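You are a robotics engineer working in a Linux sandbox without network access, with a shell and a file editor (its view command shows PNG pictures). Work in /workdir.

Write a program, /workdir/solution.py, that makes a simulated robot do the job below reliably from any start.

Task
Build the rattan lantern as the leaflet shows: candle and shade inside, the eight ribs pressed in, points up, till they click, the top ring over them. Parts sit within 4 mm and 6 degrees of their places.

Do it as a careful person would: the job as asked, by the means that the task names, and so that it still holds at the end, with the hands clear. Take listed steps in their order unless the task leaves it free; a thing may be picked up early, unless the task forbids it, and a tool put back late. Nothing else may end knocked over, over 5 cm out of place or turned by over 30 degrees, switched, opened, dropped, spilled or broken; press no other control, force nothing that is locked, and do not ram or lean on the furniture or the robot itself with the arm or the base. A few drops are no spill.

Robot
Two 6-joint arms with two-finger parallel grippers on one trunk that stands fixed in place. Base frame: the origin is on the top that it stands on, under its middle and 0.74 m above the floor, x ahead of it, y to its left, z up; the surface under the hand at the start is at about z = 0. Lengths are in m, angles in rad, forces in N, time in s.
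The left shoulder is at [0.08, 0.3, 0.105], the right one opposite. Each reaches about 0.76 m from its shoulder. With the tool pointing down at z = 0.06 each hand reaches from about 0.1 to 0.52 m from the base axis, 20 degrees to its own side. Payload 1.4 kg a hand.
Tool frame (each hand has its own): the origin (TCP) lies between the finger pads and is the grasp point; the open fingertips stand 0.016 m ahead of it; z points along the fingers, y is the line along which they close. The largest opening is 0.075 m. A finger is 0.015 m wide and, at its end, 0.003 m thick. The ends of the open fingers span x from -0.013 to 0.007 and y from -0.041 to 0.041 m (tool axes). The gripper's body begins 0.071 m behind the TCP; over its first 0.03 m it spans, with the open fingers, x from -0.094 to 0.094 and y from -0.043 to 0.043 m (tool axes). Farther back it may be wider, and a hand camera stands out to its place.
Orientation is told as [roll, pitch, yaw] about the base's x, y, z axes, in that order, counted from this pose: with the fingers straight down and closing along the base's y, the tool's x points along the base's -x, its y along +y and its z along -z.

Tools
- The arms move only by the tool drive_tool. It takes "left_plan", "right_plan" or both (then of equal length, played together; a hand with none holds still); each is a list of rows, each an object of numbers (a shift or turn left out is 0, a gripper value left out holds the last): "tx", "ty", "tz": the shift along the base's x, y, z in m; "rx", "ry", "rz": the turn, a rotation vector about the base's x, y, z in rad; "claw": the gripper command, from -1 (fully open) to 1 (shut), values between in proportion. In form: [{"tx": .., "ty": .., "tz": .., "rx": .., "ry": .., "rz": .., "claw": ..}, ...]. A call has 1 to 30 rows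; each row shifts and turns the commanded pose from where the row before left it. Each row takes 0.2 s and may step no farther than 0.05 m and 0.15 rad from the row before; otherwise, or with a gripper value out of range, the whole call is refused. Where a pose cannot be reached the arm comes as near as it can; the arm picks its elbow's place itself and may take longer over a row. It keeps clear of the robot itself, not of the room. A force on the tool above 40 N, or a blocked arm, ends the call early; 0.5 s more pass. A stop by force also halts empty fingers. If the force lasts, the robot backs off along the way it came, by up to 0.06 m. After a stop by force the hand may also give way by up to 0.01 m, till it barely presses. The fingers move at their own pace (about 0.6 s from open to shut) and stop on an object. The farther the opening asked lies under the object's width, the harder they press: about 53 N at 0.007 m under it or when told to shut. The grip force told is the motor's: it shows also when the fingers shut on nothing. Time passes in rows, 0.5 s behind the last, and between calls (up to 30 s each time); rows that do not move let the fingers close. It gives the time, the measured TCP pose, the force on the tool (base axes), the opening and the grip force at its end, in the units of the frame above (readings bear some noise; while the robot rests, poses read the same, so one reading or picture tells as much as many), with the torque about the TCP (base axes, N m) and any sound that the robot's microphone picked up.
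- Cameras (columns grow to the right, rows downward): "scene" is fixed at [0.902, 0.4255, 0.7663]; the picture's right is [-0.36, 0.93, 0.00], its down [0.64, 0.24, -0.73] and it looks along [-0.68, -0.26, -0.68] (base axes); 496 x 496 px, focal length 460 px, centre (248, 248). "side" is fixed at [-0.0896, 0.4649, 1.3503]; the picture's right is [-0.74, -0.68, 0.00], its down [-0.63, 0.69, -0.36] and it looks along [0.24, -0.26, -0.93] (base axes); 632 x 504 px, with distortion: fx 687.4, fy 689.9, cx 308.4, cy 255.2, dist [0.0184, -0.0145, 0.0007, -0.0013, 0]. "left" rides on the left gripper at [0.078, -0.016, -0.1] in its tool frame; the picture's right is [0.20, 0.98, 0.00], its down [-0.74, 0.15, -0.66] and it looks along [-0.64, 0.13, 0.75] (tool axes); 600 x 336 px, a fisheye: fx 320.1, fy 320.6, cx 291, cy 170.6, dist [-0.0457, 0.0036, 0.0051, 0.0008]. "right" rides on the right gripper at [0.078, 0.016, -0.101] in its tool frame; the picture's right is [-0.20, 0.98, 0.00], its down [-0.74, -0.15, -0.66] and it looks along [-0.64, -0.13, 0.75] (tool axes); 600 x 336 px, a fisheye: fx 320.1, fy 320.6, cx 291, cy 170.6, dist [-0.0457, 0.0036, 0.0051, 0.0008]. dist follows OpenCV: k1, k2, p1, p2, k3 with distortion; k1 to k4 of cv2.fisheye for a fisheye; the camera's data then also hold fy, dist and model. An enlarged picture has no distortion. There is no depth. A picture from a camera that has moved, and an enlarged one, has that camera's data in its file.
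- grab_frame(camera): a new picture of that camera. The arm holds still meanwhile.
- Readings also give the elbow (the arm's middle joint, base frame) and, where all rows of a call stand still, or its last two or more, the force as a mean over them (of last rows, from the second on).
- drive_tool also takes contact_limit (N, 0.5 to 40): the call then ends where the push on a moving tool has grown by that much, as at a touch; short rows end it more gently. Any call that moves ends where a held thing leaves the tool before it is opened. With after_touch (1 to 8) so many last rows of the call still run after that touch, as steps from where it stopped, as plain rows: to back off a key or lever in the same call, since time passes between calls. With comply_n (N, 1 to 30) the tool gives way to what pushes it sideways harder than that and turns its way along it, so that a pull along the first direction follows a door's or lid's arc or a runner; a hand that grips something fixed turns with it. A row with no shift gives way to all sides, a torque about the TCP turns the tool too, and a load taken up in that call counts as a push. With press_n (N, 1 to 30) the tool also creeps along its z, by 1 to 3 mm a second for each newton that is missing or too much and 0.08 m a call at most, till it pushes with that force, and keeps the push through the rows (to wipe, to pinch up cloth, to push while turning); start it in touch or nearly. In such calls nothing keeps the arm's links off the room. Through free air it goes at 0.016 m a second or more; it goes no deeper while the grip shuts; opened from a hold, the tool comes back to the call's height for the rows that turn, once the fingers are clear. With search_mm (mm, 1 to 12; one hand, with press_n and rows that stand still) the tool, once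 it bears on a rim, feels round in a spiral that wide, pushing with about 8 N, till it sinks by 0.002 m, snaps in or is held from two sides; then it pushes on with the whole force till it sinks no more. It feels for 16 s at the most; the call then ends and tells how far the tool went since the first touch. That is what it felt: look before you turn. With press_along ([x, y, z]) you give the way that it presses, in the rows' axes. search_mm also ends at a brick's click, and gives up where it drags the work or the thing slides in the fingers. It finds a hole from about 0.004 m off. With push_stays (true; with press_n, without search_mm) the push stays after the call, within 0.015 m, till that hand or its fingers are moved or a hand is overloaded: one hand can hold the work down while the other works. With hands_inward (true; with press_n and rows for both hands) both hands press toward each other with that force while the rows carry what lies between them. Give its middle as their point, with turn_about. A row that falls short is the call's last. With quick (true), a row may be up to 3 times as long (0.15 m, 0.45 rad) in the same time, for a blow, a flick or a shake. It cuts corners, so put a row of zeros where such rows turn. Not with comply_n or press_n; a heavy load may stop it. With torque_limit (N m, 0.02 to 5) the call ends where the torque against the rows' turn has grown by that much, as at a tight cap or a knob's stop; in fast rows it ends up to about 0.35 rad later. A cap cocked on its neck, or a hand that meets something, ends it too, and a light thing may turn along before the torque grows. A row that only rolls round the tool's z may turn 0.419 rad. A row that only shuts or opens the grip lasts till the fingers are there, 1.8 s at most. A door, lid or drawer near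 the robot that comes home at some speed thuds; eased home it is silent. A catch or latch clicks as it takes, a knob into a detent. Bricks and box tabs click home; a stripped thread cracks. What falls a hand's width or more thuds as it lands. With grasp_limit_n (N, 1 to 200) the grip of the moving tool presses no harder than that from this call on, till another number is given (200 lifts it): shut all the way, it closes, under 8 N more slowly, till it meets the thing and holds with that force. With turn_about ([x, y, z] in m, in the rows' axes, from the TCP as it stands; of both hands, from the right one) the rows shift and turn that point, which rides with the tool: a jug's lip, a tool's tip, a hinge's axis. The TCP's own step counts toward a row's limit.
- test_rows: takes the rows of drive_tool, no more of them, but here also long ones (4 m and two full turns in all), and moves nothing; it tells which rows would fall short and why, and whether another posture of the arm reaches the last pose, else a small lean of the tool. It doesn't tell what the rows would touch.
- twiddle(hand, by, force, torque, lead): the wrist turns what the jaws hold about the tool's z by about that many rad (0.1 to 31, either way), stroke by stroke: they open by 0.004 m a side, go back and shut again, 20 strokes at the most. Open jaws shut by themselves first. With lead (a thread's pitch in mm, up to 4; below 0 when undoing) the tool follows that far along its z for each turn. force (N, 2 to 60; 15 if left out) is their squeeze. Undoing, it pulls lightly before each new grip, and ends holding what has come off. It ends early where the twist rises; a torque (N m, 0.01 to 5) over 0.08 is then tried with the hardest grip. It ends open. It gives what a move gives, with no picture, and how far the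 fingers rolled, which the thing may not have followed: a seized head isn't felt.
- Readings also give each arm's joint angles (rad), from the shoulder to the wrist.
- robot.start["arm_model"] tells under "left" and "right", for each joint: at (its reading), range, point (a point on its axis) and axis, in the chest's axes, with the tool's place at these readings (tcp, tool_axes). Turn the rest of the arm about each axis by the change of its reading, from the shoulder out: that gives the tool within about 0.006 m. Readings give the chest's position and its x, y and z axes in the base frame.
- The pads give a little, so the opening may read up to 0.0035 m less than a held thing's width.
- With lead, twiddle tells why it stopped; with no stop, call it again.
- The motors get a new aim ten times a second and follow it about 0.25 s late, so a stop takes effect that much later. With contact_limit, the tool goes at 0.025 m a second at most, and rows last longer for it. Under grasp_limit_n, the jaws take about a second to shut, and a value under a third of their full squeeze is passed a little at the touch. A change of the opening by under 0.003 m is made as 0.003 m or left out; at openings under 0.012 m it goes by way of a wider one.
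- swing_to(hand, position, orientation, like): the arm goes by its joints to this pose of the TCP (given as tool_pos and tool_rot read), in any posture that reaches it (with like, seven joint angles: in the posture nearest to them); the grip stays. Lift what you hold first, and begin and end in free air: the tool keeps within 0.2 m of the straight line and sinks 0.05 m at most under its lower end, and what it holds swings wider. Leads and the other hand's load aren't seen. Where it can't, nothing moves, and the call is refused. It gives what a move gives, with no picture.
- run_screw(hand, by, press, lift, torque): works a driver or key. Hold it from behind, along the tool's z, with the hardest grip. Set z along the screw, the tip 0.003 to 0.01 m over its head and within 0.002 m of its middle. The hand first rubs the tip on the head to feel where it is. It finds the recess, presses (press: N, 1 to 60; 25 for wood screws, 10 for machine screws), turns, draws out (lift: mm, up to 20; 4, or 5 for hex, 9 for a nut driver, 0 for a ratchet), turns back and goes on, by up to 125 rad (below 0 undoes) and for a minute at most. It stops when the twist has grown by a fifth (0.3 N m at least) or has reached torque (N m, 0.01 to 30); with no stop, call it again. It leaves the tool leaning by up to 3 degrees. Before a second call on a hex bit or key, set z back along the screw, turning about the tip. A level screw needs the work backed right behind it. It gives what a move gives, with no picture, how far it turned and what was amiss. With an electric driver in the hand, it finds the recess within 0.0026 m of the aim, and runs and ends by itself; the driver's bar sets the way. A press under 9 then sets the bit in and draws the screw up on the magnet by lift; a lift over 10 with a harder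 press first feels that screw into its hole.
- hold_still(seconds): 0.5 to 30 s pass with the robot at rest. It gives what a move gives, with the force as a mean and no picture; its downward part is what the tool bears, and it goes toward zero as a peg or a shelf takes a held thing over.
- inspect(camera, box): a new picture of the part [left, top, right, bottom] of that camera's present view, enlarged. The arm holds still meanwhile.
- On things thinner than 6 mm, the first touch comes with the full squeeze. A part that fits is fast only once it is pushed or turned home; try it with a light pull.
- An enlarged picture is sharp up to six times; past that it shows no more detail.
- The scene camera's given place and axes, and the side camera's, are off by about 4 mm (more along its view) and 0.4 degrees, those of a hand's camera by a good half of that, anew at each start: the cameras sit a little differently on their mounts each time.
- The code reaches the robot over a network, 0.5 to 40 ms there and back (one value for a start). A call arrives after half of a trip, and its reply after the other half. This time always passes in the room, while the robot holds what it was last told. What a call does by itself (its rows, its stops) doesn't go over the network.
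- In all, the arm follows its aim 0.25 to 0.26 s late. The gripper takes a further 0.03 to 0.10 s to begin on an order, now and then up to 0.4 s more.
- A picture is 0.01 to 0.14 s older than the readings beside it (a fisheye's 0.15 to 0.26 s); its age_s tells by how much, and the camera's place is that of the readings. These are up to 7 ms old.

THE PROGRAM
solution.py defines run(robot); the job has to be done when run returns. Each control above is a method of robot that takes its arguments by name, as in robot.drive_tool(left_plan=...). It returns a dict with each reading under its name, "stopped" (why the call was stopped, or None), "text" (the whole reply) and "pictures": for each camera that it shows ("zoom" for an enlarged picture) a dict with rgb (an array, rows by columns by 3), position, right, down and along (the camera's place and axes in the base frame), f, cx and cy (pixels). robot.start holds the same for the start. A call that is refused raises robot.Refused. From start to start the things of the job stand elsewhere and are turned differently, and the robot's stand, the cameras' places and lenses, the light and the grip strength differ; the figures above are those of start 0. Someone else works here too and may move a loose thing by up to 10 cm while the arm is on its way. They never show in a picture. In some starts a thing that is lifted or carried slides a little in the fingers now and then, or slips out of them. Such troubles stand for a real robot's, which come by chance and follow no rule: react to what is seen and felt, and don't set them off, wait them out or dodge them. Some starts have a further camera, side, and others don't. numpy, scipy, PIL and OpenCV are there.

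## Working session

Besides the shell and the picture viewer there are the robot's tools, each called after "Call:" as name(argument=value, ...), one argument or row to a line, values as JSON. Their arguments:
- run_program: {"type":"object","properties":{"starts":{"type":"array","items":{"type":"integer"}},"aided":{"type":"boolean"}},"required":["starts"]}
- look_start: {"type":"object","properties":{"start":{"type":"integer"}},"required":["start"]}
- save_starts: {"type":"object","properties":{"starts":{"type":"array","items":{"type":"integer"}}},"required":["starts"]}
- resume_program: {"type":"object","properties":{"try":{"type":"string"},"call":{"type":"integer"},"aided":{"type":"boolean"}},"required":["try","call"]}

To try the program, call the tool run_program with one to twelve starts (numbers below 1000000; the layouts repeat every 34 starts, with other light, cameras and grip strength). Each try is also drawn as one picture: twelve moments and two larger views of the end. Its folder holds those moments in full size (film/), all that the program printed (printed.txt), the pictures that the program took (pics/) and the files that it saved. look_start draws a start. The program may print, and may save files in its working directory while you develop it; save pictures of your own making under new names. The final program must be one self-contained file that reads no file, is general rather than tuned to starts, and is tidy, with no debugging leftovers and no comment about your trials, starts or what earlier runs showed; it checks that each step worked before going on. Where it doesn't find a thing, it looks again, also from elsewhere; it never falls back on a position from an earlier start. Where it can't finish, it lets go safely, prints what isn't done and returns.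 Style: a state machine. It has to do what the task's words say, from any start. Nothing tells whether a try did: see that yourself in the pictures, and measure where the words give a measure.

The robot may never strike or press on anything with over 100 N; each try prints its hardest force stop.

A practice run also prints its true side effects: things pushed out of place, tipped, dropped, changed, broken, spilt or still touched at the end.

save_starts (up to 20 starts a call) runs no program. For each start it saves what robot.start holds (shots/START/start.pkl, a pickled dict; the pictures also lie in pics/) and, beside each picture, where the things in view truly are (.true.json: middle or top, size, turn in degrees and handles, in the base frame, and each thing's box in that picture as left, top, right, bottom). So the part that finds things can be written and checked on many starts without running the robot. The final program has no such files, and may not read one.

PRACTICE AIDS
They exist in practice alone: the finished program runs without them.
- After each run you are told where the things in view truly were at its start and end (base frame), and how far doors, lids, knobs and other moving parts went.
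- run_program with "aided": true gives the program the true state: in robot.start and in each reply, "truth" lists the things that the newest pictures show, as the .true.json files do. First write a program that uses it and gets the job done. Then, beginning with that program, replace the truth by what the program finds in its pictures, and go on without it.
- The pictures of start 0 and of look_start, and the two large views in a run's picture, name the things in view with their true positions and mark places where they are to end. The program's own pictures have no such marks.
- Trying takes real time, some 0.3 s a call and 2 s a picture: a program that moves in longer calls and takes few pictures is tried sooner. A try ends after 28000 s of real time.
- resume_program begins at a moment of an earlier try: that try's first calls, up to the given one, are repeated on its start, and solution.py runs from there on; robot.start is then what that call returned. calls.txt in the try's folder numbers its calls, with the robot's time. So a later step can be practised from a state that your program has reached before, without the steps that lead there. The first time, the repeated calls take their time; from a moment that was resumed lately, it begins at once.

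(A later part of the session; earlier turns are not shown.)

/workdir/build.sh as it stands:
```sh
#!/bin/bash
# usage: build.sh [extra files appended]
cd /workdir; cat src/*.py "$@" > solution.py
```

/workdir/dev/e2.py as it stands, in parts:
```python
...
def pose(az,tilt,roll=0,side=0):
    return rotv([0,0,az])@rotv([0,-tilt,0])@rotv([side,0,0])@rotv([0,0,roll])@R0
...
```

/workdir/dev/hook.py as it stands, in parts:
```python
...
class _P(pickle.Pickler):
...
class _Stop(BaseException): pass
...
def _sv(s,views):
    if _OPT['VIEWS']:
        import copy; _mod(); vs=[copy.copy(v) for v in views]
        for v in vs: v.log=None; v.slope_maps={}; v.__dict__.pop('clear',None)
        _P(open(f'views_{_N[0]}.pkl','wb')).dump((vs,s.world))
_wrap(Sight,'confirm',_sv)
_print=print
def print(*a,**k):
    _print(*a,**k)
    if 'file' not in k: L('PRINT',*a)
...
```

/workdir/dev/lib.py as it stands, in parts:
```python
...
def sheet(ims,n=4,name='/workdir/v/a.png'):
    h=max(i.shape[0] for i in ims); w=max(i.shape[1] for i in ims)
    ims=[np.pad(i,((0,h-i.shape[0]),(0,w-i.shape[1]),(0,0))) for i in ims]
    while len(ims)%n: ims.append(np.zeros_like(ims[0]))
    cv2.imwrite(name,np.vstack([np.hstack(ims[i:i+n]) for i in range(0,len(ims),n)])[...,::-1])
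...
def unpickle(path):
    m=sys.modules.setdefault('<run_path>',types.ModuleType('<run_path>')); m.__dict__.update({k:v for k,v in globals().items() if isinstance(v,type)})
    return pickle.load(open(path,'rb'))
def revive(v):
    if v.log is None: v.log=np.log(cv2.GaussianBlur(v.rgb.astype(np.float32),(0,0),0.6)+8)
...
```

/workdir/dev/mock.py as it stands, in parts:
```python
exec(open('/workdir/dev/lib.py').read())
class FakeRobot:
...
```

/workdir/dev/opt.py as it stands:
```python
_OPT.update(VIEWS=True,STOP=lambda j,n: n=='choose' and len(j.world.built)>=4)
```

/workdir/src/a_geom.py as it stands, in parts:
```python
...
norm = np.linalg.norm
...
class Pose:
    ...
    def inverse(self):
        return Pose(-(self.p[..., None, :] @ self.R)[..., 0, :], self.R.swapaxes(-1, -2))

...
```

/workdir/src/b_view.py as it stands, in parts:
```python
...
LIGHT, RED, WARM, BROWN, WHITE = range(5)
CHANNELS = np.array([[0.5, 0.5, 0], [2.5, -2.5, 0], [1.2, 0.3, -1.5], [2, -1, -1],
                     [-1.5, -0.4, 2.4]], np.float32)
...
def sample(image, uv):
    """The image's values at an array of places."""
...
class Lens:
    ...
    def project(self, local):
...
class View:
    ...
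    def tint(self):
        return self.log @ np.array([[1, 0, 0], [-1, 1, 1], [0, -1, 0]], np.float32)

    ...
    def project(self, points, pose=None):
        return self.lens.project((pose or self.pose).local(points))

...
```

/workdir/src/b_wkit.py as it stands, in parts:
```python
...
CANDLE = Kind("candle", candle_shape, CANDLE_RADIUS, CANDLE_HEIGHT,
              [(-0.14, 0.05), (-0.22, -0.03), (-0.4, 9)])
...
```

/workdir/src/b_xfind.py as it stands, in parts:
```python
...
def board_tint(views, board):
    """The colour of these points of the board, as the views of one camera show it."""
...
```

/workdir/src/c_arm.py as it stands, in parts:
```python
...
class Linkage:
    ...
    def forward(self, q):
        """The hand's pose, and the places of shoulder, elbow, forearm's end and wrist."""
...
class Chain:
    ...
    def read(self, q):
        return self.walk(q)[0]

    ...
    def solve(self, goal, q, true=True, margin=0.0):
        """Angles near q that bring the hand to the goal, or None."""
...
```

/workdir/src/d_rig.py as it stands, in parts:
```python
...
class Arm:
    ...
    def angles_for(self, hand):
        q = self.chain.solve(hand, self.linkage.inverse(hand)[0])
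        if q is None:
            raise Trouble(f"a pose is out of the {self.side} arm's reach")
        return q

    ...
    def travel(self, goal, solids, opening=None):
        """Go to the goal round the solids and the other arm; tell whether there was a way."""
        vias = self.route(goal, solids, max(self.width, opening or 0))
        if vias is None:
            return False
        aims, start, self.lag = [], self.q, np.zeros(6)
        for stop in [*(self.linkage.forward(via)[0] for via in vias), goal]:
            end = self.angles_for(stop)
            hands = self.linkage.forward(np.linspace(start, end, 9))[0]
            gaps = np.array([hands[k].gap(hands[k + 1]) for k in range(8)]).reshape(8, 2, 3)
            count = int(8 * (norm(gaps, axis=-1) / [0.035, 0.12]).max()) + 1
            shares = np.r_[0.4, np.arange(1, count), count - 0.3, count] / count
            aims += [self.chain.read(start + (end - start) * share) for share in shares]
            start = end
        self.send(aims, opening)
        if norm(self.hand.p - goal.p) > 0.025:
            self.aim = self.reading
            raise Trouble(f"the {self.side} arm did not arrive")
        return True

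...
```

```bash
cd /workdir && cut -c1-220 runs/016_start0/log.txt | head -150
```

```text
[   0 c0] STATE begin 
[   1 c1]    mv l err [-0.2, -1.2, -1.3] lag [-1.7, -0.5, -2.6, 0.6, 0.5, -3.9] F [1.5, -0.4, 0.5] 
[   1 c2]    mv r err [-0.2, 0.4, -0.8] lag [-0.3, -2.6, 1.6, -3.0, 1.1, -0.2] F [1.7, -0.6, 0.8] 
[   2 c3]    tr l True to [135.3, 506.7, 280.0] err [0.4, -0.5, 0.0]
[   3 c4]    tr r True to [250.6, -410.0, 280.0] err [-0.3, -0.2, -0.2]
[   5 c5]    cand base [(0.29, [307, 132, 5], 0), (0.26, [388, 340, 5], 0), (0.17, [72, 545, 4], 0), (0.17, [140, -52, 5], 0)]
[   5 c6]    f1 base 0.76 sc164/216 at [318.2, 146.8, 9.0] d [11.0, 15.3, 0.0] tilt [0.0, 0.0] sd [0.1, 0.1, 0.0, 0.0]
[   6 c6]    f2 ring 0.25 sc46/184 at [313.6, 144.4, 9.0] d [6.5, 12.9, 0.0] tilt [0.0, 0.0] sd [0.1, 0.1, 0.0, 0.0]
[   6 c6] STATE calibrate 
[   6 c7]    f3 base 0.91 sc196/216 eye 7.1 1.4
[   7 c8]    f4 base 0.96 si199/207 eye 2.4 2.7
[   8 c9]    tr l True to [189.0, 98.1, 227.4] err [1.1, -0.7, -0.7]
[   9 c10]    f5 base 0.61 le133/218 eye 11.9 92.7
[  11 c11]    tr l True to [432.1, 164.3, 213.3] err [-0.1, -1.1, -0.4]
[  11 c12]    f6 base 0.88 le190/217 eye 5.7 33.6
[  14 c14]    tr l True to [369.4, 28.8, 266.7] err [-1.1, -0.3, -2.1]
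[  14 c15]    f7 base 0.92 le198/215 eye 7.9 11.3
[  16 c16]    tr l True to [305.2, 305.4, 216.7] err [-0.9, -0.3, -0.7]
[  17 c17]    f8 base 0.93 le204/219 eye 2.6 6.4
[  19 c18]    tr l True to [250.6, 410.0, 280.0] err [1.1, 0.1, -0.3]
[  20 c19]    tr r True to [259.0, 112.1, 249.9] err [-0.3, -1.1, -1.2]
[  21 c20]    f9 base 0.91 ri199/218 eye 15.5 83.5
[  23 c22]    tr r True to [396.4, 42.7, 223.4] err [-0.6, 0.5, -1.0]
[  24 c23]    f10 base 0.92 ri202/219 eye 7.1 15.4
[  27 c25]    tr r True to [258.3, 149.9, 244.5] err [-0.9, -0.4, 1.4]
[  28 c26]    f11 base 0.93 ri200/215 eye 1.9 11.1
[  31 c28]    tr r True to [411.3, 49.2, 260.3] err [-1.1, 0.2, -0.9]
[  32 c29]    f12 base 0.91 ri200/219 eye 0.8 2.3
[  33 c30]    tr r True to [250.6, -410.0, 280.0] err [0.9, -0.2, -0.2]
[  33 c30] STATE survey 
[  35 c31]    tr l True to [342.6, 50.4, 278.4] err [-1.3, 0.1, -1.1]
[  36 c33]    tr l True to [214.5, 313.2, 259.9] err [2.1, -0.7, -0.5]
[  37 c34]    tr l False to [40.1, 88.8, 147.7] err [176.4, 223.7, 111.6]
[  38 c34]    tr l False to [1.3, 110.3, 90.7] err [215.2, 202.1, 168.6]
[  39 c35]    tr l True to [126.0, 132.7, 371.1] err [2.7, 2.5, -4.1]
[  42 c37]    tr l True to [364.6, 417.9, 248.4] err [1.3, -1.3, 1.3]
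[  44 c39]    tr l True to [136.5, 555.4, 225.2] err [-0.3, -0.7, 0.2]
[  47 c42]    tr l True to [156.7, 728.4, 266.4] err [-0.0, -0.7, -0.5]
[  48 c44]    tr l True to [386.7, 446.1, 315.4] err [0.2, -0.2, -0.1]
[  50 c46]    tr l True to [276.8, 338.2, 280.0] err [0.1, 0.4, -0.4]
[  51 c47]    tr r True to [310.0, -324.3, 310.4] err [-1.0, -0.4, -0.4]
[  53 c49]    tr r True to [228.4, 60.2, 248.9] err [-2.0, -0.1, -0.5]
[  55 c51]    tr r True to [420.8, -8.4, 255.3] err [-0.8, 0.2, -1.7]
[  57 c53]    tr r True to [250.6, -410.0, 280.0] err [0.1, -1.7, -0.5]
[  60 c55]    cand candle [(0.3, [254, 358, 16], 19), (0.23, [100, -384, 2], 26), (0.22, [217, -716, 45], 7), (0.21, [164, -722, 16], 10)]
[  61 c55]    f13 candle 0.25 le7/68 le8/66 le13/68 le17/66 ri34/68 sc17/67 si18/63 at [247.8, 362.3, 12.5] d [-5.7, 4.6, -3.9] tilt [-2.0, 16.7] sd [0.7, 0.7, 0.8, 11.4]
[  61 c55]    f14 candle 0.22 le14/67 sc12/67 si7/23 at [93.9, -383.1, 5.5] d [-6.0, 0.5, 3.5] tilt [-16.9, 24.6] sd [1.0, 1.2, 1.7, 41.9]
[  61 c55]    f15 candle 0.32 le21/67 at [220.9, -715.8, 44.9] d [4.0, 0.2, 0.4] tilt [1.7, -8.5] sd [3.7, 4.9, 3.8, 55.7]
[  61 c55]    f16 candle 0.12 le10/68 si0/16 at [163.7, -722.4, 18.1] d [-0.2, -0.5, 1.9] tilt [-10.7, 0.2] sd [3.7, 4.9, 3.9, 78.2]
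[  62 c55]    cand candle [(0.32, [258, 350, 55], 81), (0.24, [95, -398, 16], 72), (0.21, [189, -718, 54], 72), (0.2, [160, -690, 25], 70)]
[  62 c55]    f17 candle 0.17 le7/58 le7/66 le9/66 le17/66 ri19/56 sc10/58 si5/68 at [260.5, 349.8, 50.3] d [2.3, -0.2, -4.6] tilt [-23.9, 51.1] sd [0.7, 0.8, 1.1, 29.4]
[  63 c55]    f18 candle 0.16 le20/67 le6/68 le12/56 le3/57 ri16/64 sc5/68 si8/58 at [241.1, 394.6, 63.9] d [7.2, -7.3, -0.5] tilt [24.1, -51.8] sd [0.7, 0.6, 1.3, 36.2]
[  63 c55]    f19 candle 0.21 le11/65 sc11/67 si14/42 at [90.2, -394.2, 8.5] d [-5.1, 3.4, -7.2] tilt [-8.7, 54.5] sd [0.9, 1.4, 2.0, 44.6]
[  63 c55]    f20 candle 0.17 le5/55 sc12/57 si7/33 at [84.9, -339.7, 30.7] d [-1.3, 3.5, -3.0] tilt [9.1, -53.5] sd [1.1, 1.3, 1.7, 61.4]
[  63 c55]    f21 candle 0.24 le11/58 ri6/17 at [194.8, -718.4, 57.8] d [5.4, 0.0, 4.0] tilt [53.1, -7.2] sd [3.2, 4.8, 3.5, 77.3]
[  63 c55]    f22 candle 0.19 le11/68 ri5/17 at [248.5, -724.8, 70.8] d [4.4, 1.1, -0.8] tilt [-53.2, 7.4] sd [3.2, 4.9, 3.4, 79.4]
[  63 c55]    f23 candle 0.18 le10/57 at [163.8, -688.9, 19.8] d [3.5, 1.5, -4.8] tilt [33.5, -43.5] sd [3.7, 4.9, 4.0, 76.5]
[  64 c55]    f24 candle 0.22 le14/67 at [197.3, -731.5, 36.8] d [3.9, 2.4, -7.2] tilt [-31.8, 42.0] sd [3.7, 4.9, 3.9, 68.5]
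[  65 c55]    cand shade [(0.28, [225, 509, 4], 4), (0.18, [231, 505, 38], 13), (0.14, [229, 580, 2], 8), (0.14, [288, 167, 5], 7)]
[  66 c55]    f25 shade 0.64 le0/15 le6/49 le88/105 le89/123 le89/123 ri44/93 sc91/125 si74/121 at [226.7, 508.6, 9.5] d [2.2, -0.3, 5.3] tilt [0.2, -0.2] sd [0.6, 0.5, 0.7, 4.3]
[  68 c55]    cand rib [(0.41, [370, -205, 6], 1), (0.36, [282, -103, 4], 3), (0.35, [286, -45, 7], 1), (0.35, [369, -155, 5], 2), (0.33, [290, -151, 7], 4), (0.33, [287, -209, 8], 2), (0.28, [368, -42, 2], 1), (0.28, [3
[  68 c55]    f26 rib 0.41 le28/72 le44/93 ri58/90 ri16/93 sc29/93 si41/92 at [371.4, -207.9, 9.5] d [1.7, -2.6, 3.7] tilt [-1.0, -0.6] sd [0.5, 0.7, 0.9, 6.4]
[  69 c55]    f27 rib 0.46 le21/92 le38/93 ri57/92 ri40/93 sc40/93 si54/90 at [283.6, -102.2, 6.5] d [2.1, 0.8, 2.0] tilt [0.4, 1.9] sd [0.4, 0.5, 0.6, 3.9]
[  70 c55]    f28 rib 0.56 le37/67 le41/93 le8/13 ri47/50 ri41/93 ri61/92 sc41/92 si51/92 at [283.9, -44.7, 7.5] d [-2.3, -0.1, 0.3] tilt [0.1, 0.3] sd [0.4, 0.4, 0.7, 3.3]
[  71 c55]    f29 rib 0.44 le12/81 le50/92 ri25/89 ri48/93 sc44/93 si55/92 at [369.5, -155.9, 7.5] d [0.5, -1.4, 2.6] tilt [-0.4, 1.0] sd [0.5, 0.6, 0.7, 4.7]
[  72 c55]    f30 rib 0.54 le18/50 le28/77 ri52/64 ri58/95 sc42/93 si54/89 at [284.6, -155.8, 8.0] d [-5.3, -4.3, 0.7] tilt [0.0, 1.2] sd [0.4, 0.6, 0.7, 4.8]
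[  72 c55]    f31 rib 0.64 le41/43 le35/67 ri54/76 ri58/92 sc47/93 si59/92 at [284.1, -211.3, 8.7] d [-2.6, -2.6, 0.9] tilt [0.2, 1.4] sd [0.5, 0.6, 0.7, 5.0]
[  74 c55]    f32 rib 0.46 le46/93 le29/95 le2/92 ri41/73 ri57/92 ri33/34 sc29/85 si59/93 at [368.8, -44.9, 9.0] d [0.6, -3.1, 6.8] tilt [0.4, 0.2] sd [0.4, 0.4, 0.6, 4.0]
[  74 c55]    cand rib [(0.27, [398, -257, 18], 42), (0.23, [407, -277, 26], 65), (0.23, [429, -231, 0], 56), (0.23, [435, -197, 6], 66), (0.23, [412, -155, 38], 51), (0.21, [341, -155, 45], 69), (0.21, [413, -162, 26], 
[  76 c55]    cand ring [(0.31, [382, 334, 2], 4), (0.25, [19, 659, 2], 4), (0.23, [103, 624, 1], 0), (0.21, [58, -141, -1], 1)]
[  77 c55]    f33 ring 0.47 le4/48 le12/184 le8/130 le98/178 le106/163 ri153/187 sc114/183 si37/72 at [391.3, 342.0, 8.1] d [8.8, 7.6, 6.0] tilt [0.3, -0.0] sd [0.3, 0.3, 0.5, 3.5]
[  82 c56]    tr l True to [272.5, 16.1, 264.0] err [0.4, 0.4, -0.1]
[  84 c58]    tr l True to [83.6, 84.4, 308.1] err [0.8, -0.1, -0.6]
[  86 c60]    tr l True to [272.7, -53.8, 250.3] err [-2.5, -0.9, 0.6]
[  86 c61] PRINT survey: a pose is out of the left arm's reach
[  86 c61] STATE recover 
[  86 c61] STATE begin 
[  86 c61] STATE calibrate 
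[  87 c62]    f34 base 0.90 sc195/216 eye 0.6 0.6
[  88 c63]    f35 base 0.97 si131/135 eye 0.5 0.3
[  89 c64]    tr l True to [250.6, 410.0, 280.0] err [0.1, -1.3, -0.4]
[  90 c65]    tr r True to [250.6, -410.0, 280.0] err [0.0, -1.0, -0.4]
[  90 c65] STATE survey 
[  91 c66]    tr l True to [217.4, 31.2, 217.2] err [-0.9, 0.1, -0.2]
[  93 c68]    tr l True to [349.9, 280.6, 333.7] err [0.6, -1.2, -0.8]
[  95 c70]    tr l True to [247.3, -47.8, 244.8] err [-0.3, 0.9, -0.5]
[  98 c73]    tr l True to [161.6, 508.3, 289.6] err [0.0, 0.0, -1.4]
[ 100 c75]    tr l True to [403.7, 324.3, 261.3] err [1.1, 0.8, -1.0]
[ 102 c77]    tr l True to [249.7, 712.7, 253.6] err [-0.3, -0.6, -1.1]
[ 103 c79]    tr l True to [62.8, 612.7, 313.4] err [0.5, 0.3, -1.3]
[ 106 c81]    tr l True to [276.8, 338.2, 280.0] err [0.2, 0.2, -1.1]
[ 107 c82]    tr r True to [239.7, -54.9, 336.1] err [0.0, -1.4, -0.5]
[ 109 c84]    tr r True to [368.8, -262.5, 241.0] err [-0.9, 0.7, 0.1]
[ 111 c86]    tr r True to [214.6, 177.9, 373.5] err [-1.2, 0.0, -1.9]
[ 114 c88]    tr r True to [250.6, -410.0, 280.0] err [0.5, -1.3, -0.6]
[ 116 c90]    f36 shade 0.65 le76/125 le73/112 le94/124 le83/122 le87/122 ri8/48 sc85/125 si75/121 at [226.5, 508.3, 9.8] d [-0.2, -0.3, 0.3] tilt [0.4, -0.1] sd [0.5, 0.5, 0.6, 4.2]
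[ 117 c90]    f37 rib 0.75 le34/50 ri46/62 ri5/12 ri38/40 sc39/61 si51/61 at [286.1, -101.5, 6.1] d [2.5, 0.7, -0.4] tilt [-1.3, 1.4] sd [0.5, 0.5, 0.5, 4.0]
[ 118 c90]    f38 rib 0.72 le15/31 le17/28 le31/36 ri42/52 ri19/20 ri44/50 sc35/65 si41/61 at [284.9, -45.1, 6.7] d [1.0, -0.4, -0.8] tilt [-0.4, 0.6] sd [0.4, 0.4, 0.6, 3.6]
[ 118 c90]    f39 rib 0.72 le16/21 le6/7 ri35/63 ri54/64 ri6/7 sc45/64 si46/63 at [369.9, -155.4, 7.1] d [0.3, 0.5, -0.4] tilt [-0.5, 0.8] sd [0.5, 0.6, 0.5, 4.5]
[ 119 c90]    f40 rib 0.68 le34/63 ri41/61 ri12/13 ri12/12 sc41/64 si49/63 at [285.4, -156.4, 6.8] d [0.8, -0.7, -1.2] tilt [-0.9, 1.3] sd [0.4, 0.5, 0.5, 4.3]
[ 120 c90]    f41 rib 0.76 le45/64 le6/6 ri45/64 ri43/46 sc43/64 si52/63 at [284.2, -211.9, 7.3] d [0.1, -0.6, -1.3] tilt [-0.2, 1.3] sd [0.5, 0.5, 0.6, 4.3]
[ 121 c90]    f42 rib 0.58 le27/49 le10/43 le34/66 ri37/63 ri41/66 ri39/53 sc32/56 si46/64 at [369.9, -45.1, 8.6] d [1.2, -0.2, -0.4] tilt [-0.5, 0.4] sd [0.4, 0.4, 0.6, 3.2]
[ 122 c90]    f43 ring 0.64 le134/187 le62/172 le104/167 le13/13 le4/4 ri136/170 ri112/178 sc111/183 si51/71 at [391.8, 342.4, 8.9] d [0.6, 0.4, 0.8] tilt [0.1, 0.2] sd [0.3, 0.3, 0.4, 3.2]
[ 125 c90]    cand candle [(0.52, [252, 363, 9], 16), (0.22, [12, -505, 21], 22), (0.21, [109, -378, 0], 8), (0.21, [-2, -551, -2], 9)]
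[ 126 c90]    f44 candle 0.47 le27/68 le28/56 le36/66 le19/52 ri23/68 sc34/67 si36/58 at [251.1, 372.8, 11.5] d [-1.3, 9.4, 2.5] tilt [-2.8, 6.5] sd [0.6, 0.6, 0.6, 9.9]
[ 127 c90]    cand rib [(0.53, [369, -99, 7], 0), (0.49, [371, -211, 3], 1), (0.27, [279, -192, 22], 6), (0.24, [299, -166, -2], 6), (0.18, [383, -166, -2], 1), (0.15, [331, -256, -1], 1), (0.13, [295, -233, -2], 2), (0.
[ 129 c90]    f45 rib 0.51 le20/46 le3/18 le27/34 ri37/91 ri36/71 ri32/54 sc41/93 si56/92 at [369.4, -100.7, 8.4] d [0.5, -1.7, 1.6] tilt [-0.3, 0.7] sd [0.4, 0.4, 0.6, 3.9]
[ 130 c90]    f46 rib 0.60 le3/6 le3/16 ri52/75 ri61/92 sc43/93 si59/91 at [370.1, -210.6, 6.3] d [-0.9, 0.3, 3.5] tilt [-0.6, 0.8] sd [0.5, 0.6, 0.7, 4.6]
[ 130 c90] STATE choose 
[ 130 c90]   plan c1.4 left part [251.1, 372.8, 11.5] lean 45 lift 0.12 goal [0.0, 0.0, 21.5] seat True q [31.0, -21.0, 145.0, 12.0, 91.0, 1.0]
[ 130 c90] STATE approach candle left w3.5
[ 134 c91]    tr l True to [219.8, 337.3, 103.7] err [-1.0, 0.0, -1.3]
[ 135 c92]    f47 candle 0.46 le31/67 at [246.7, 379.0, 10.2] d [-4.4, 6.2, -1.3] tilt [1.1, 4.4] sd [0.5, 0.8, 0.5, 14.3]
[ 135 c92] STATE grasp candle left w74.6
[ 135 c93]    mv l err [-1.8, -0.3, -0.9] lag [0.9, 8.1, -4.6, -2.2, 1.7, 1.7] F [-0.2, -0.3, 0.7] 
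[ 136 c94]    mv l err [0.9, -0.1, -0.4] lag [0.9, 8.1, -4.6, -2.2, 1.7, 1.7] F [-0.9, -0.3, 0.7] 
[ 138 c96]    mv l err [1.0, 0.5, -1.7] lag [1.0, 2.8, -6.3, 1.1, 0.7, 0.2] F [-0.7, -0.8, -1.6] 
[ 138 c96] STATE carry candle left w44.2
[ 139 c97]    tr l True to [318.5, 146.6, 96.1] err [-2.0, 2.7, -2.1]
[ 143 c98]    tr r True to [407.7, 92.8, 224.9] err [-0.1, -1.7, -0.6]
[ 143 c98] STATE align candle left w44.2
[ 143 c99]    f48 shape 0.88 sc145/165 eye 0.6 0.7
[ 144 c100]    f49 shape 0.84 ri151/179 eye 1.4 2.4
[ 145 c101]    f50 shape 0.79 le93/118 eye 2.3 2.2
[ 145 c101]    f51 candle 0.65 sc36/43 ri30/41 le22/53 at [319.0, 150.9, 57.3] d [3.1, 1.4, -1.0] tilt [-3.8, 0.9] sd [0.2, 0.2, 0.1, 3.6]
[ 145 c101]   miss rtz [-3.4, 1.2, -2.2] turn 3.9
[ 146 c102]    mv l err [-1.4, 1.5, -0.8] lag [1.2, 3.2, -2.6, -3.7, -0.2, 0.6] F [-0.2, 0.1, 0.1] 
[ 147 c103]    f52 shape 0.86 sc134/155 eye 0.6 0.6
[ 148 c104]    f53 shape 0.86 ri144/168 eye 1.5 2.3
[ 149 c105]    f54 shape 0.82 le107/131 eye 3.0 5.3
[ 149 c105]    f55 candle 0.71 sc35/36 ri28/40 le29/53 at [317.0, 147.8, 42.0] d [0.4, -0.6, 0.3] tilt [0.1, -0.1] sd [0.2, 0.1, 0.1, 2.9]
[ 149 c105]   miss rtz [-2.1, 0.6, -0.8] turn 0.1
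[ 150 c106]    mv l err [-1.2, 0.2, -0.6] lag [-0.9, 4.0, -3.2, -6.7, -2.3, -1.5] F [0.4, 0.1, 0.0] 
[ 150 c107]    f56 shape 0.87 sc137/157 eye 0.9 0.9
[ 151 c108]    f57 shape 0.88 ri146/165 eye 1.5 2.2
[ 152 c109]    f58 shape 0.86 le118/138 eye 2.9 5.9
[ 152 c109]    f59 candle 0.68 sc32/36 ri28/40 le28/54 at [317.0, 147.5, 41.9] d [0.1, 0.4, 0.0] tilt [0.2, -0.1] sd [0.2, 0.1, 0.1, 2.8]
[ 152 c109]   miss rtz [-1.3, -0.4, -0.6] turn 0.2
[ 153 c110]    mv l err [-0.2, 0.4, -0.2] lag [0.7, 5.2, -4.6, -6.4, -0.7, -0.7] F [-0.5, 0.6, 0.1] 
[ 154 c111]    f60 shape 0.88 sc135/154 eye 0.8 0.9
[ 154 c112]    f61 shape 0.85 ri140/165 eye 1.5 2.1
[ 155 c113]    f62 shape 0.87 le121/139 eye 2.9 4.5
[ 156 c113]    f63 candle 0.72 sc33/36 ri30/40 le30/53 at [318.0, 146.9, 42.3] d [0.0, -0.3, -0.0] tilt [0.0, 0.1] sd [0.2, 0.1, 0.1, 2.8]
[ 156 c113]   miss rtz [-0.4, 0.3, -0.2] turn 0.1
[ 156 c113] STATE insert candle left w44.2
[ 157 c114]    mv l err [1.0, -0.5, 3.0] lag [0.7, 5.2, -4.6, -6.4, -0.7, -0.7] F [-5.0, 2.6, 13.6]  part rtz [1.4, 0.1, -0.0]
[ 157 c114] STATE release candle left w44.2
[ 158 c116]    mv l err [2.0, -1.3, 0.1] lag [0.4, 0.2, -2.7, -0.7, -0.5, 0.7] F [0.5, -1.3, -0.5] 
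[ 158 c116] STATE check candle left w62.1
[ 158 c117]    f64 shape 0.88 sc134/153 eye 0.5 0.9
```

View /workdir/runs/016_start0/film.png

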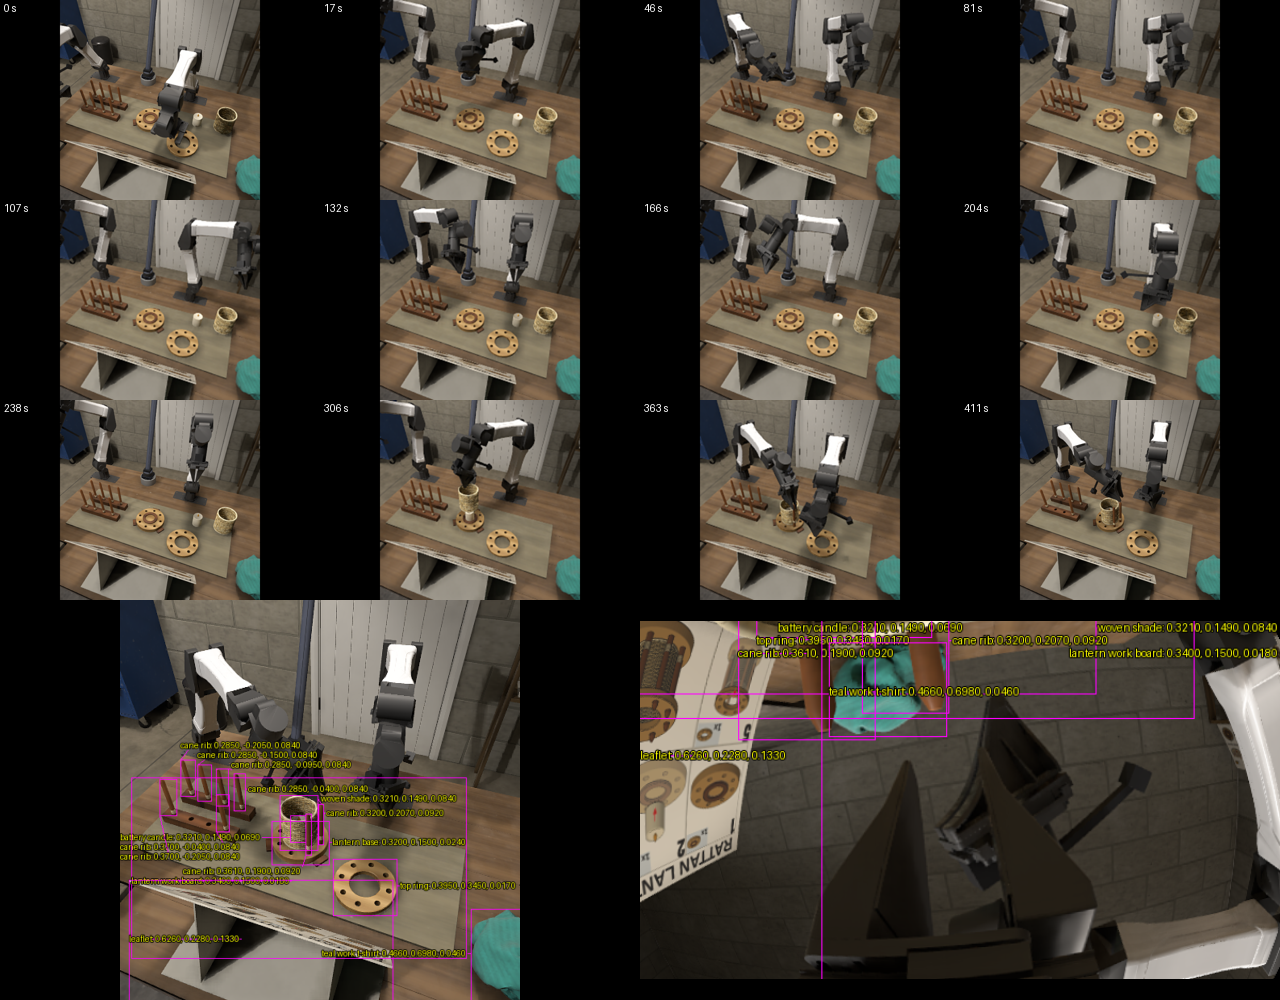

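```bash
cd /workdir && cut -c1-200 runs/016_start0/log.txt | tail -n +151 | grep -v "shape 0.[6-9]"; ls runs/016_start0 | grep -v jpg
```

```text
[ 160 c119]    f67 candle 0.62 sc37/55 ri45/67 le26/56 at [319.2, 146.0, 31.0] d [1.0, -0.8, 0.5] tilt [-0.1, 0.1] sd [0.2, 0.1, 0.2, 2.8]
[ 160 c119] STATE choose 
[ 160 c119]   plan c0.5 left part [226.5, 508.3, 9.8] lean 30 lift 0.12 goal [-0.0, -0.0, 21.5] seat True q [38.0, -13.0, 118.0, 45.0, 86.0, -6.0]
[ 160 c119] STATE approach shade left w62.1
[ 162 c120]    tr l True to [231.5, 451.0, 171.6] err [-0.6, 0.3, -0.6]
[ 163 c121]    f68 shade 0.65 le66/103 at [223.1, 510.1, 9.4] d [-3.3, 1.8, -0.4] tilt [0.5, -0.2] sd [0.6, 0.8, 0.5, 4.4]
[ 163 c121] STATE grasp shade left w30.1
[ 163 c122]    mv l err [-0.8, 0.7, -0.1] lag [-0.1, 0.5, -0.8, 0.8, -5.3, -2.8] F [1.3, -0.7, -0.1] 
[ 164 c123]    mv l err [0.1, -0.7, 0.2] lag [-0.1, 0.5, -0.8, 0.8, -5.3, -2.8] F [0.6, 0.0, 0.7] 
[ 165 c125]    mv l err [-0.8, -0.8, -0.9] lag [1.3, 0.5, -2.2, -1.8, -2.9, -2.1] F [-0.7, -0.5, -1.4] 
[ 165 c125] STATE carry shade left w5.8
[ 169 c126]    tr r True to [319.9, -450.0, 280.0] err [0.5, 0.9, -0.1]
[ 171 c127]    tr l True to [287.2, 116.3, 220.7] err [-0.2, -0.3, -0.1]
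[ 174 c128]    tr r True to [271.5, -24.8, 222.5] err [-0.4, -0.1, 0.9]
[ 174 c128] STATE align shade left w5.8
[ 176 c131]    f71 shape 0.53 le16/16 eye 1.3 6.7
[ 178 c132]    f73 shade 0.74 sc84/114 ri67/94 le63/93 si49/53 at [320.9, 145.9, 123.4] d [3.2, -0.3, 0.3] tilt [-1.5, -0.1] sd [0.3, 0.3, 0.3, 2.5]
[ 178 c132]   miss rtz [-0.1, -0.7, -0.4] turn 1.5
[ 179 c133]    mv l err [-0.6, 0.5, -0.8] lag [-3.7, 0.0, -1.2, -1.2, -7.1, -3.8] F [0.5, -0.8, -0.1] 
[ 183 c137]    f78 shade 0.71 sc84/116 ri56/83 le58/91 si45/52 at [318.6, 147.1, 54.8] d [1.0, -1.1, -0.2] tilt [-0.0, -0.5] sd [0.2, 0.2, 0.2, 2.1]
[ 183 c137]   miss rtz [-1.3, 0.9, -0.5] turn 0.6
[ 183 c138]    mv l err [0.3, 0.2, -1.1] lag [-0.7, -0.2, -4.3, 1.9, -3.1, -1.9] F [0.3, -0.8, 0.1] 
[ 186 c142]    f82 shape 1.00 si44/44 eye 0.6 1.0
[ 187 c142]    f83 shade 0.71 sc78/116 ri59/83 le60/91 si45/50 at [318.4, 146.4, 42.1] d [0.2, -0.2, -0.2] tilt [0.1, 0.1] sd [0.2, 0.2, 0.2, 2.0]
[ 187 c142]   miss rtz [0.2, -0.1, -1.3] turn 0.1
[ 187 c142] STATE insert shade left w5.8
[ 188 c143]    mv l err [-0.1, 0.5, 2.1] lag [-0.7, -0.2, -4.3, 1.9, -3.1, -1.9] F [-1.3, -0.2, 6.8]  part rtz [-0.2, 0.0, -1.0]
[ 188 c143] STATE release shade left w5.8
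[ 189 c145]    mv l err [0.3, -0.0, 0.1] lag [-0.3, 2.3, -6.9, 5.5, -3.1, -1.5] F [-0.4, 0.7, -0.8] 
[ 189 c145] STATE check shade left w21.8
[ 191 c148]    f86 shape 0.43 le13/13 eye 1.1 2.0
[ 192 c149]    f88 shade 0.72 sc92/125 ri73/105 le68/103 si37/47 at [318.7, 146.7, 30.7] d [0.6, -0.1, 0.2] tilt [-0.2, 0.1] sd [0.3, 0.2, 0.2, 2.6]
[ 192 c149] STATE choose 
[ 193 c149]   plan c1.1 right part [369.9, -155.4, 7.1] lean 59 lift 0.12 goal [40.2, 40.4, 8.5] seat True q [61.0, 26.0, 84.0, 12.0, 99.0, 6.0]
[ 193 c149] STATE approach rib right w4.8
[ 195 c150]    tr r True to [305.1, -176.0, 181.4] err [-0.6, -0.0, -0.6]
[ 196 c151]    f89 rib 0.94 ri33/35 at [369.6, -156.7, 6.6] d [-0.3, -1.3, -0.5] tilt [-0.5, 0.3] sd [2.2, 0.7, 0.4, 4.8]
[ 196 c151] STATE grasp rib right w31.7
[ 196 c152]    mv r err [-1.8, -0.7, -1.0] lag [-0.6, 6.6, -5.8, -0.4, -0.4, -3.9] F [-0.4, -0.6, 0.8] 
[ 197 c153]    mv r err [-0.1, 0.7, -0.3] lag [-0.6, 6.6, -5.8, -0.4, -0.4, -3.9] F [-0.6, -0.6, -0.2] 
[ 198 c155]    mv r err [0.8, 1.2, 0.9] lag [-4.4, 3.1, -2.0, -0.1, -5.4, -3.8] F [-1.8, -0.3, -2.0] 
[ 198 c155] STATE carry rib right w10.6
[ 200 c156]    tr l True to [319.9, 450.0, 280.0] err [0.6, 0.0, -0.5]
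[ 202 c157]    tr r True to [371.8, 200.8, 191.2] err [-2.7, 0.0, 1.4]
[ 205 c158]    tr l True to [447.0, 320.3, 148.8] err [0.5, 1.4, 0.2]
[ 205 c158] STATE align rib right w10.6
[ 206 c160]    f91 shape 0.00 ri0/0 eye 0.0 0.0
[ 208 c162]    f94 rib 0.79 sc57/77 le48/64 si42/46 at [369.9, 199.8, 54.9] d [-1.9, -3.5, -2.8] tilt [0.6, 1.2] sd [0.2, 0.2, 0.3, 2.4]
[ 208 c162]   miss rtz [-0.6, 2.2, 2.2] turn 1.4
[ 209 c163]    mv r err [-1.3, -0.5, -1.7] lag [-1.8, -1.0, 1.0, -6.1, -2.2, 0.5] F [1.5, 1.7, 1.0] 
[ 212 c166]    f98 rib 0.81 sc59/78 le50/60 si49/58 at [357.1, 185.2, 32.3] d [0.3, -0.2, -0.5] tilt [0.0, 0.4] sd [0.1, 0.2, 0.2, 1.9]
[ 212 c166]   miss rtz [-2.3, 0.4, -1.7] turn 0.4
[ 212 c167]    mv r err [0.3, 0.2, 1.8] lag [-2.4, 0.4, 1.2, -3.9, -4.8, 1.8] F [0.7, 1.1, 0.8] 
[ 215 c170]    f102 rib 0.78 sc50/76 le50/59 si51/61 at [358.7, 188.0, 36.6] d [-0.8, 0.2, 0.3] tilt [-0.2, -0.2] sd [0.1, 0.2, 0.2, 1.9]
[ 215 c170]   miss rtz [1.1, -0.6, 1.9] turn 0.3
[ 215 c170] STATE insert rib right w10.6
[ 216 c171]    mv r err [1.6, 2.7, 6.1] lag [-2.4, 0.4, 1.2, -3.9, -4.8, 1.8] F [0.3, -0.4, 3.2]  part rtz [7.3, -0.3, 11.2]
[ 217 c172]    mv r err [0.1, -0.3, -0.8] lag [-3.2, 2.6, -6.6, 4.9, -8.5, 2.2] F [-1.0, 1.8, 0.0] 
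[ 219 c175]    f106 rib 0.77 sc51/72 le48/59 si39/49 at [355.1, 182.4, 33.9] d [-4.2, -4.8, 0.2] tilt [1.3, 2.0] sd [0.2, 0.2, 0.2, 2.4]
[ 219 c175]   miss rtz [0.5, -0.6, -0.7] turn 2.4
[ 220 c176]    mv r err [-1.1, 0.5, -0.9] lag [-3.7, 0.8, -3.1, -1.1, -5.8, -0.9] F [0.9, 1.4, 0.7] 
[ 223 c179]    f110 rib 0.78 sc50/75 le47/60 si55/61 at [355.8, 186.8, 33.1] d [-0.4, -0.5, -0.5] tilt [0.6, 0.2] sd [0.1, 0.2, 0.2, 1.9]
[ 223 c179]   miss rtz [-1.0, 1.9, -0.9] turn 0.6
[ 223 c180]    mv r err [0.5, -0.2, 0.5] lag [-2.2, 0.8, -1.4, -3.1, -3.2, -1.6] F [0.2, 0.8, 1.0] 
[ 226 c183]    f114 rib 0.78 sc48/76 le53/62 si59/67 at [357.4, 188.2, 35.5] d [-1.1, 1.1, 0.4] tilt [0.4, -0.1] sd [0.1, 0.2, 0.2, 1.9]
[ 226 c183]   miss rtz [0.0, -0.2, 0.5] turn 0.4
[ 227 c184]    mv r err [0.1, 0.5, -0.9] lag [-1.6, -1.1, -0.3, -3.5, -1.0, -3.7] F [0.3, 0.3, 0.2] 
[ 227 c185]    mv r err [-0.2, -1.0, 1.2] lag [-1.6, -1.1, -0.3, -3.5, -1.0, -3.7] F [1.0, 0.8, 0.5]  part rtz [-0.7, -0.2, 6.2]
[ 227 c185] STATE press rib right w10.6
[ 230 c189]    !! right snap None [-3.6, -3.4, 16.5] 
[ 231 c190]    mv r err [1.1, 2.6, 7.5] lag [-1.6, -1.1, -0.3, -3.5, -1.0, -3.7] F [-1.8, -1.6, 0.9]  part rtz [6.4, -0.1, -1.5]
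[ 231 c190] STATE release rib right w10.6
[ 232 c192]    mv r err [0.8, 0.0, 1.7] lag [-0.8, -1.2, 3.2, -5.0, -1.0, -2.8] F [-0.2, 0.3, -1.9] 
[ 232 c192] STATE check rib right w27.8
[ 234 c195]    f118 rib 0.85 sc58/75 le41/49 si56/60 at [358.4, 187.1, 17.0] d [-0.0, -0.1, -0.5] tilt [0.1, 0.1] sd [0.2, 0.2, 0.3, 2.1]
[ 234 c195] STATE choose 
[ 235 c195]   plan c1.2 right part [369.4, -100.7, 8.4] lean 59 lift 0.12 goal [-0.1, 57.0, 8.5] seat True q [56.0, 29.0, 78.0, 19.0, 61.0, -19.0]
[ 235 c195] STATE approach rib right w27.8
[ 236 c196]    tr r True to [310.1, -132.2, 183.1] err [-1.0, -0.2, -0.1]
[ 237 c197]    f119 rib 0.97 ri31/32 at [368.6, -101.6, 6.1] d [-0.8, -0.9, -2.3] tilt [-0.3, 0.0] sd [2.1, 1.1, 0.4, 7.0]
[ 237 c197] STATE grasp rib right w31.7
[ 237 c198]    mv r err [-0.9, -1.0, -0.4] lag [2.3, 3.7, -2.8, -1.1, 3.9, 1.1] F [-1.2, 1.1, -0.2] 
[ 238 c199]    mv r err [-1.7, -0.8, -1.2] lag [2.3, 3.7, -2.8, -1.1, 3.9, 1.1] F [-0.8, -0.7, 0.2] 
[ 239 c201]    mv r err [-0.4, 0.4, -0.3] lag [0.7, 2.3, -1.0, -4.0, 3.0, 0.8] F [-1.4, -0.3, -1.9] 
[ 239 c201] STATE carry rib right w10.6
[ 240 c201]    tr r False to [318.3, 220.9, 190.3] err [46.1, -323.5, 71.4]
[ 242 c202]    tr l True to [319.9, 450.0, 280.0] err [0.9, -0.7, -1.0]
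[ 245 c203]    tr r True to [318.3, 220.9, 190.3] err [-1.3, -0.9, 1.5]
[ 247 c204]    tr l True to [279.5, 353.3, 162.2] err [0.5, -0.8, -0.3]
[ 247 c204] STATE align rib right w10.6
[ 248 c206]    f121 shape 0.00 ri0/0 eye 0.0 0.0
[ 249 c207]    f123 rib 0.86 sc58/69 le29/32 at [317.2, 224.1, 55.3] d [0.6, -1.1, -1.4] tilt [0.3, 0.5] sd [0.2, 0.2, 0.3, 2.2]
[ 249 c207]   miss rtz [-1.2, 1.0, 1.1] turn 0.6
[ 250 c208]    mv r err [-1.8, -0.5, -1.6] lag [-1.4, 0.3, -2.1, -2.7, -0.1, -3.0] F [0.6, 1.0, 1.8] 
[ 253 c211]    f127 rib 0.76 sc59/70 le48/70 si30/40 at [313.2, 203.8, 32.1] d [-2.2, 1.2, -0.7] tilt [0.4, 0.3] sd [0.2, 0.1, 0.2, 1.7]
[ 253 c211]   miss rtz [-2.4, 1.9, -1.6] turn 0.5
[ 254 c212]    mv r err [-1.0, 0.3, 1.6] lag [-3.8, 2.1, -0.3, -5.5, -4.1, -2.8] F [1.2, 1.4, 1.5] 
[ 256 c215]    f131 rib 0.79 sc62/70 le54/70 si32/47 at [317.3, 204.0, 35.9] d [-0.2, -0.0, -0.1] tilt [-0.2, 0.1] sd [0.2, 0.1, 0.2, 1.7]
[ 256 c215]   miss rtz [-0.0, 0.6, 1.6] turn 0.2
[ 256 c215] STATE insert rib right w10.6
[ 257 c216]    mv r err [0.4, -0.2, 0.8] lag [-3.8, 2.1, -0.3, -5.5, -4.1, -2.8] F [-0.5, -0.2, -0.8]  part rtz [0.2, -0.5, 5.8]
[ 257 c216] STATE press rib right w10.6
[ 259 c219]    !! right snap None [-2.0, -4.1, 15.3] 
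[ 260 c220]    mv r err [-1.1, 0.4, 4.9] lag [-3.8, 2.1, -0.3, -5.5, -4.1, -2.8] F [0.1, -1.3, 4.3]  part rtz [1.9, 2.5, -1.5]
[ 260 c220] STATE release rib right w10.6
[ 261 c222]    mv r err [0.9, -0.0, -0.3] lag [-1.6, 2.5, -4.1, 0.6, 0.6, -1.3] F [-2.0, -2.6, -0.8] 
[ 261 c222] STATE check rib right w27.8
[ 264 c225]    f135 rib 0.84 sc51/62 le46/56 si30/34 at [318.1, 203.7, 17.6] d [-0.0, -0.1, 0.1] tilt [0.0, 0.1] sd [0.2, 0.2, 0.3, 2.1]
[ 264 c225] STATE choose 
[ 264 c225] PRINT stopped
[ 264 c225] PRINT 264 s, 225 calls
calls.txt
film
film.png
log.txt
pics
printed.txt
solution.py
st_113_insert.pkl
st_119_choose.pkl
st_125_carry.pkl
st_128_align.pkl
st_142_insert.pkl
st_149_choose.pkl
st_155_carry.pkl
st_158_align.pkl
st_170_insert.pkl
st_195_choose.pkl
st_201_carry.pkl
st_204_align.pkl
st_215_insert.pkl
st_225_choose.pkl
st_30_survey.pkl
st_65_survey.pkl
st_90_choose.pkl
st_96_carry.pkl
st_98_align.pkl
views_55.pkl
views_90.pkl
```

```bash
cd /workdir && python3 - <<'E'
import re
s=open('dev/lib.py').read()
s=s.replace('''    return pickle.load(open(path,'rb'))
def revive''','''    class U(pickle.Unpickler):
        def persistent_load(s,n): return globals()[n.upper()]
    return U(open(path,'rb')).load()
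def revive''')
open('dev/lib.py','w').write(s)
E
cat > dev/t8.py <<'E'
exec(open('/workdir/dev/lib.py').read())
vs,W=unpickle(sys.argv[1]); vs=[revive(v) for v in vs]
c=np.array([.249,.379,.047]); ims=[]
for v in vs:
    uv=v.project(c)
    if not v.lens.inside(uv): continue
    r=int(.07*v.lens.f[0]/norm(c-v.pose.p))
    M=np.array([[100/r,0,100-uv[0]*100/r],[0,100/r,100-uv[1]*100/r]])
    a=cv2.warpAffine(v.rgb,M,(200,200)); t=v.tint-board_tint([x for x in vs if x.name==v.name],W.board)
    inside=np.minimum(t-CANDLE.tint[0],CANDLE.tint[1]-t)/[.06,.06,.3]; like=np.clip(inside+.5,0,1)
    b=cv2.warpAffine(np.uint8(like*255),M,(200,200)); w=v.log@CHANNELS[WHITE]; w=cv2.warpAffine(w,M,(200,200)); w=np.uint8(np.clip((w-np.median(w))*250+128,0,255))
    cv2.putText(a,v.name,(3,14),0,.5,(255,255,0),1)
    ims.append(np.vstack([a,b,np.dstack([w]*3)])); print(v.name,sample(t,uv[None]),sample(v.rgb,uv[None]))
sheet(ims,len(ims))
E
python3 dev/t8.py runs/016_start0/views_55.pkl
```

```text
left [[-0.    0.   -0.14]] [[128 116  96]]
left [[-0.1  -0.17  0.61]] [[252 254 253]]
left [[-0.04 -0.08  0.39]] [[222 210 192]]
left [[-0.09 -0.11  0.6 ]] [[255 253 238]]
right [[-0.02 -0.06  0.32]] [[194 179 156]]
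scene [[-0.02 -0.07  0.21]] [[168 160 139]]
side [[-0.   -0.07  0.17]] [[166 158 140]]
```

View /workdir/v/a.png

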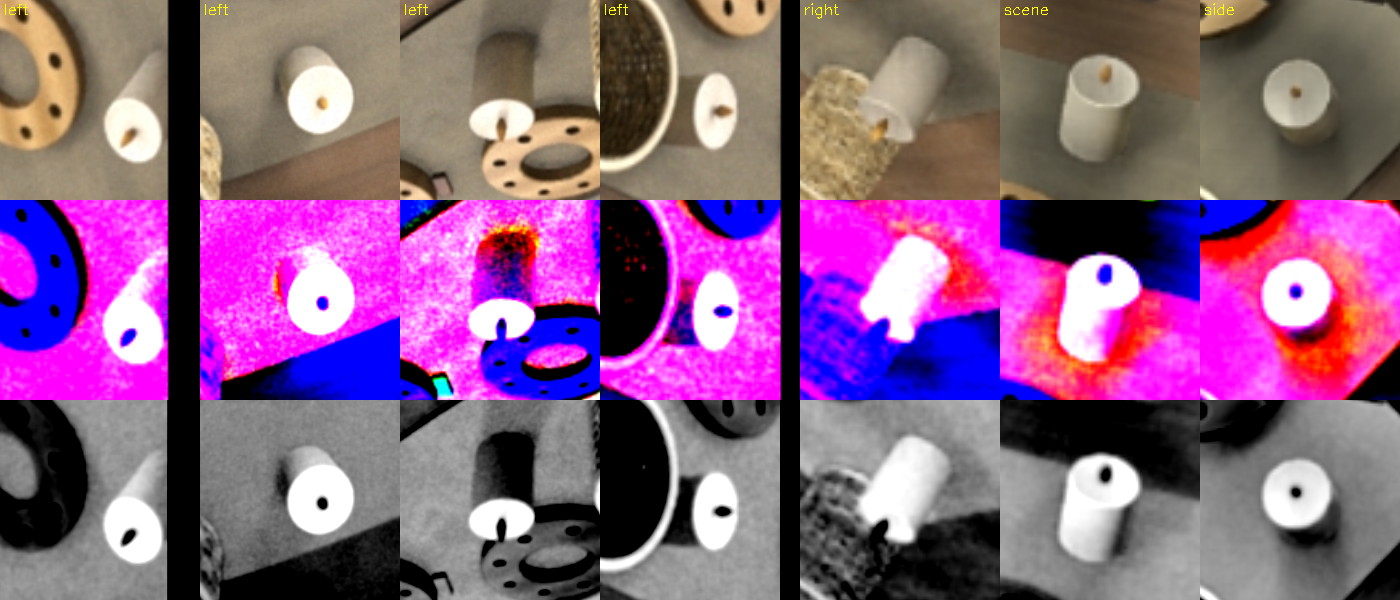

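```bash
cd /workdir && python3 - <<'E'
s=open('src/d_rig.py').read()
s=s.replace('''        aims, start, self.lag = [], self.q, np.zeros(6)
        for stop in [*(self.linkage.forward(via)[0] for via in vias), goal]:
            end = self.angles_for(stop)
''','''        aims, start, self.lag = [], self.q, np.zeros(6)
        for stop in [*(self.linkage.forward(via)[0] for via in vias), goal]:
            end = self.chain.solve(stop, self.linkage.inverse(stop)[0], margin=0.02)
            if end is None:
                return False
''')
open('src/d_rig.py','w').write(s)
s=open('dev/hook.py').read()
s=s.replace("""        _P(open(f'views_{_N[0]}.pkl','wb')).dump((vs,s.world))
""","""        _P(open(f'views_{_N[0]}.pkl','wb')).dump((vs,s.world))
        if _OPT['VIEWS']=='stop': raise _Stop()
""")
open('dev/hook.py','w').write(s)
E
echo "_OPT.update(VIEWS='stop')" > dev/opt.py; ./build.sh dev/hook.py
```

```text
(no output)
```

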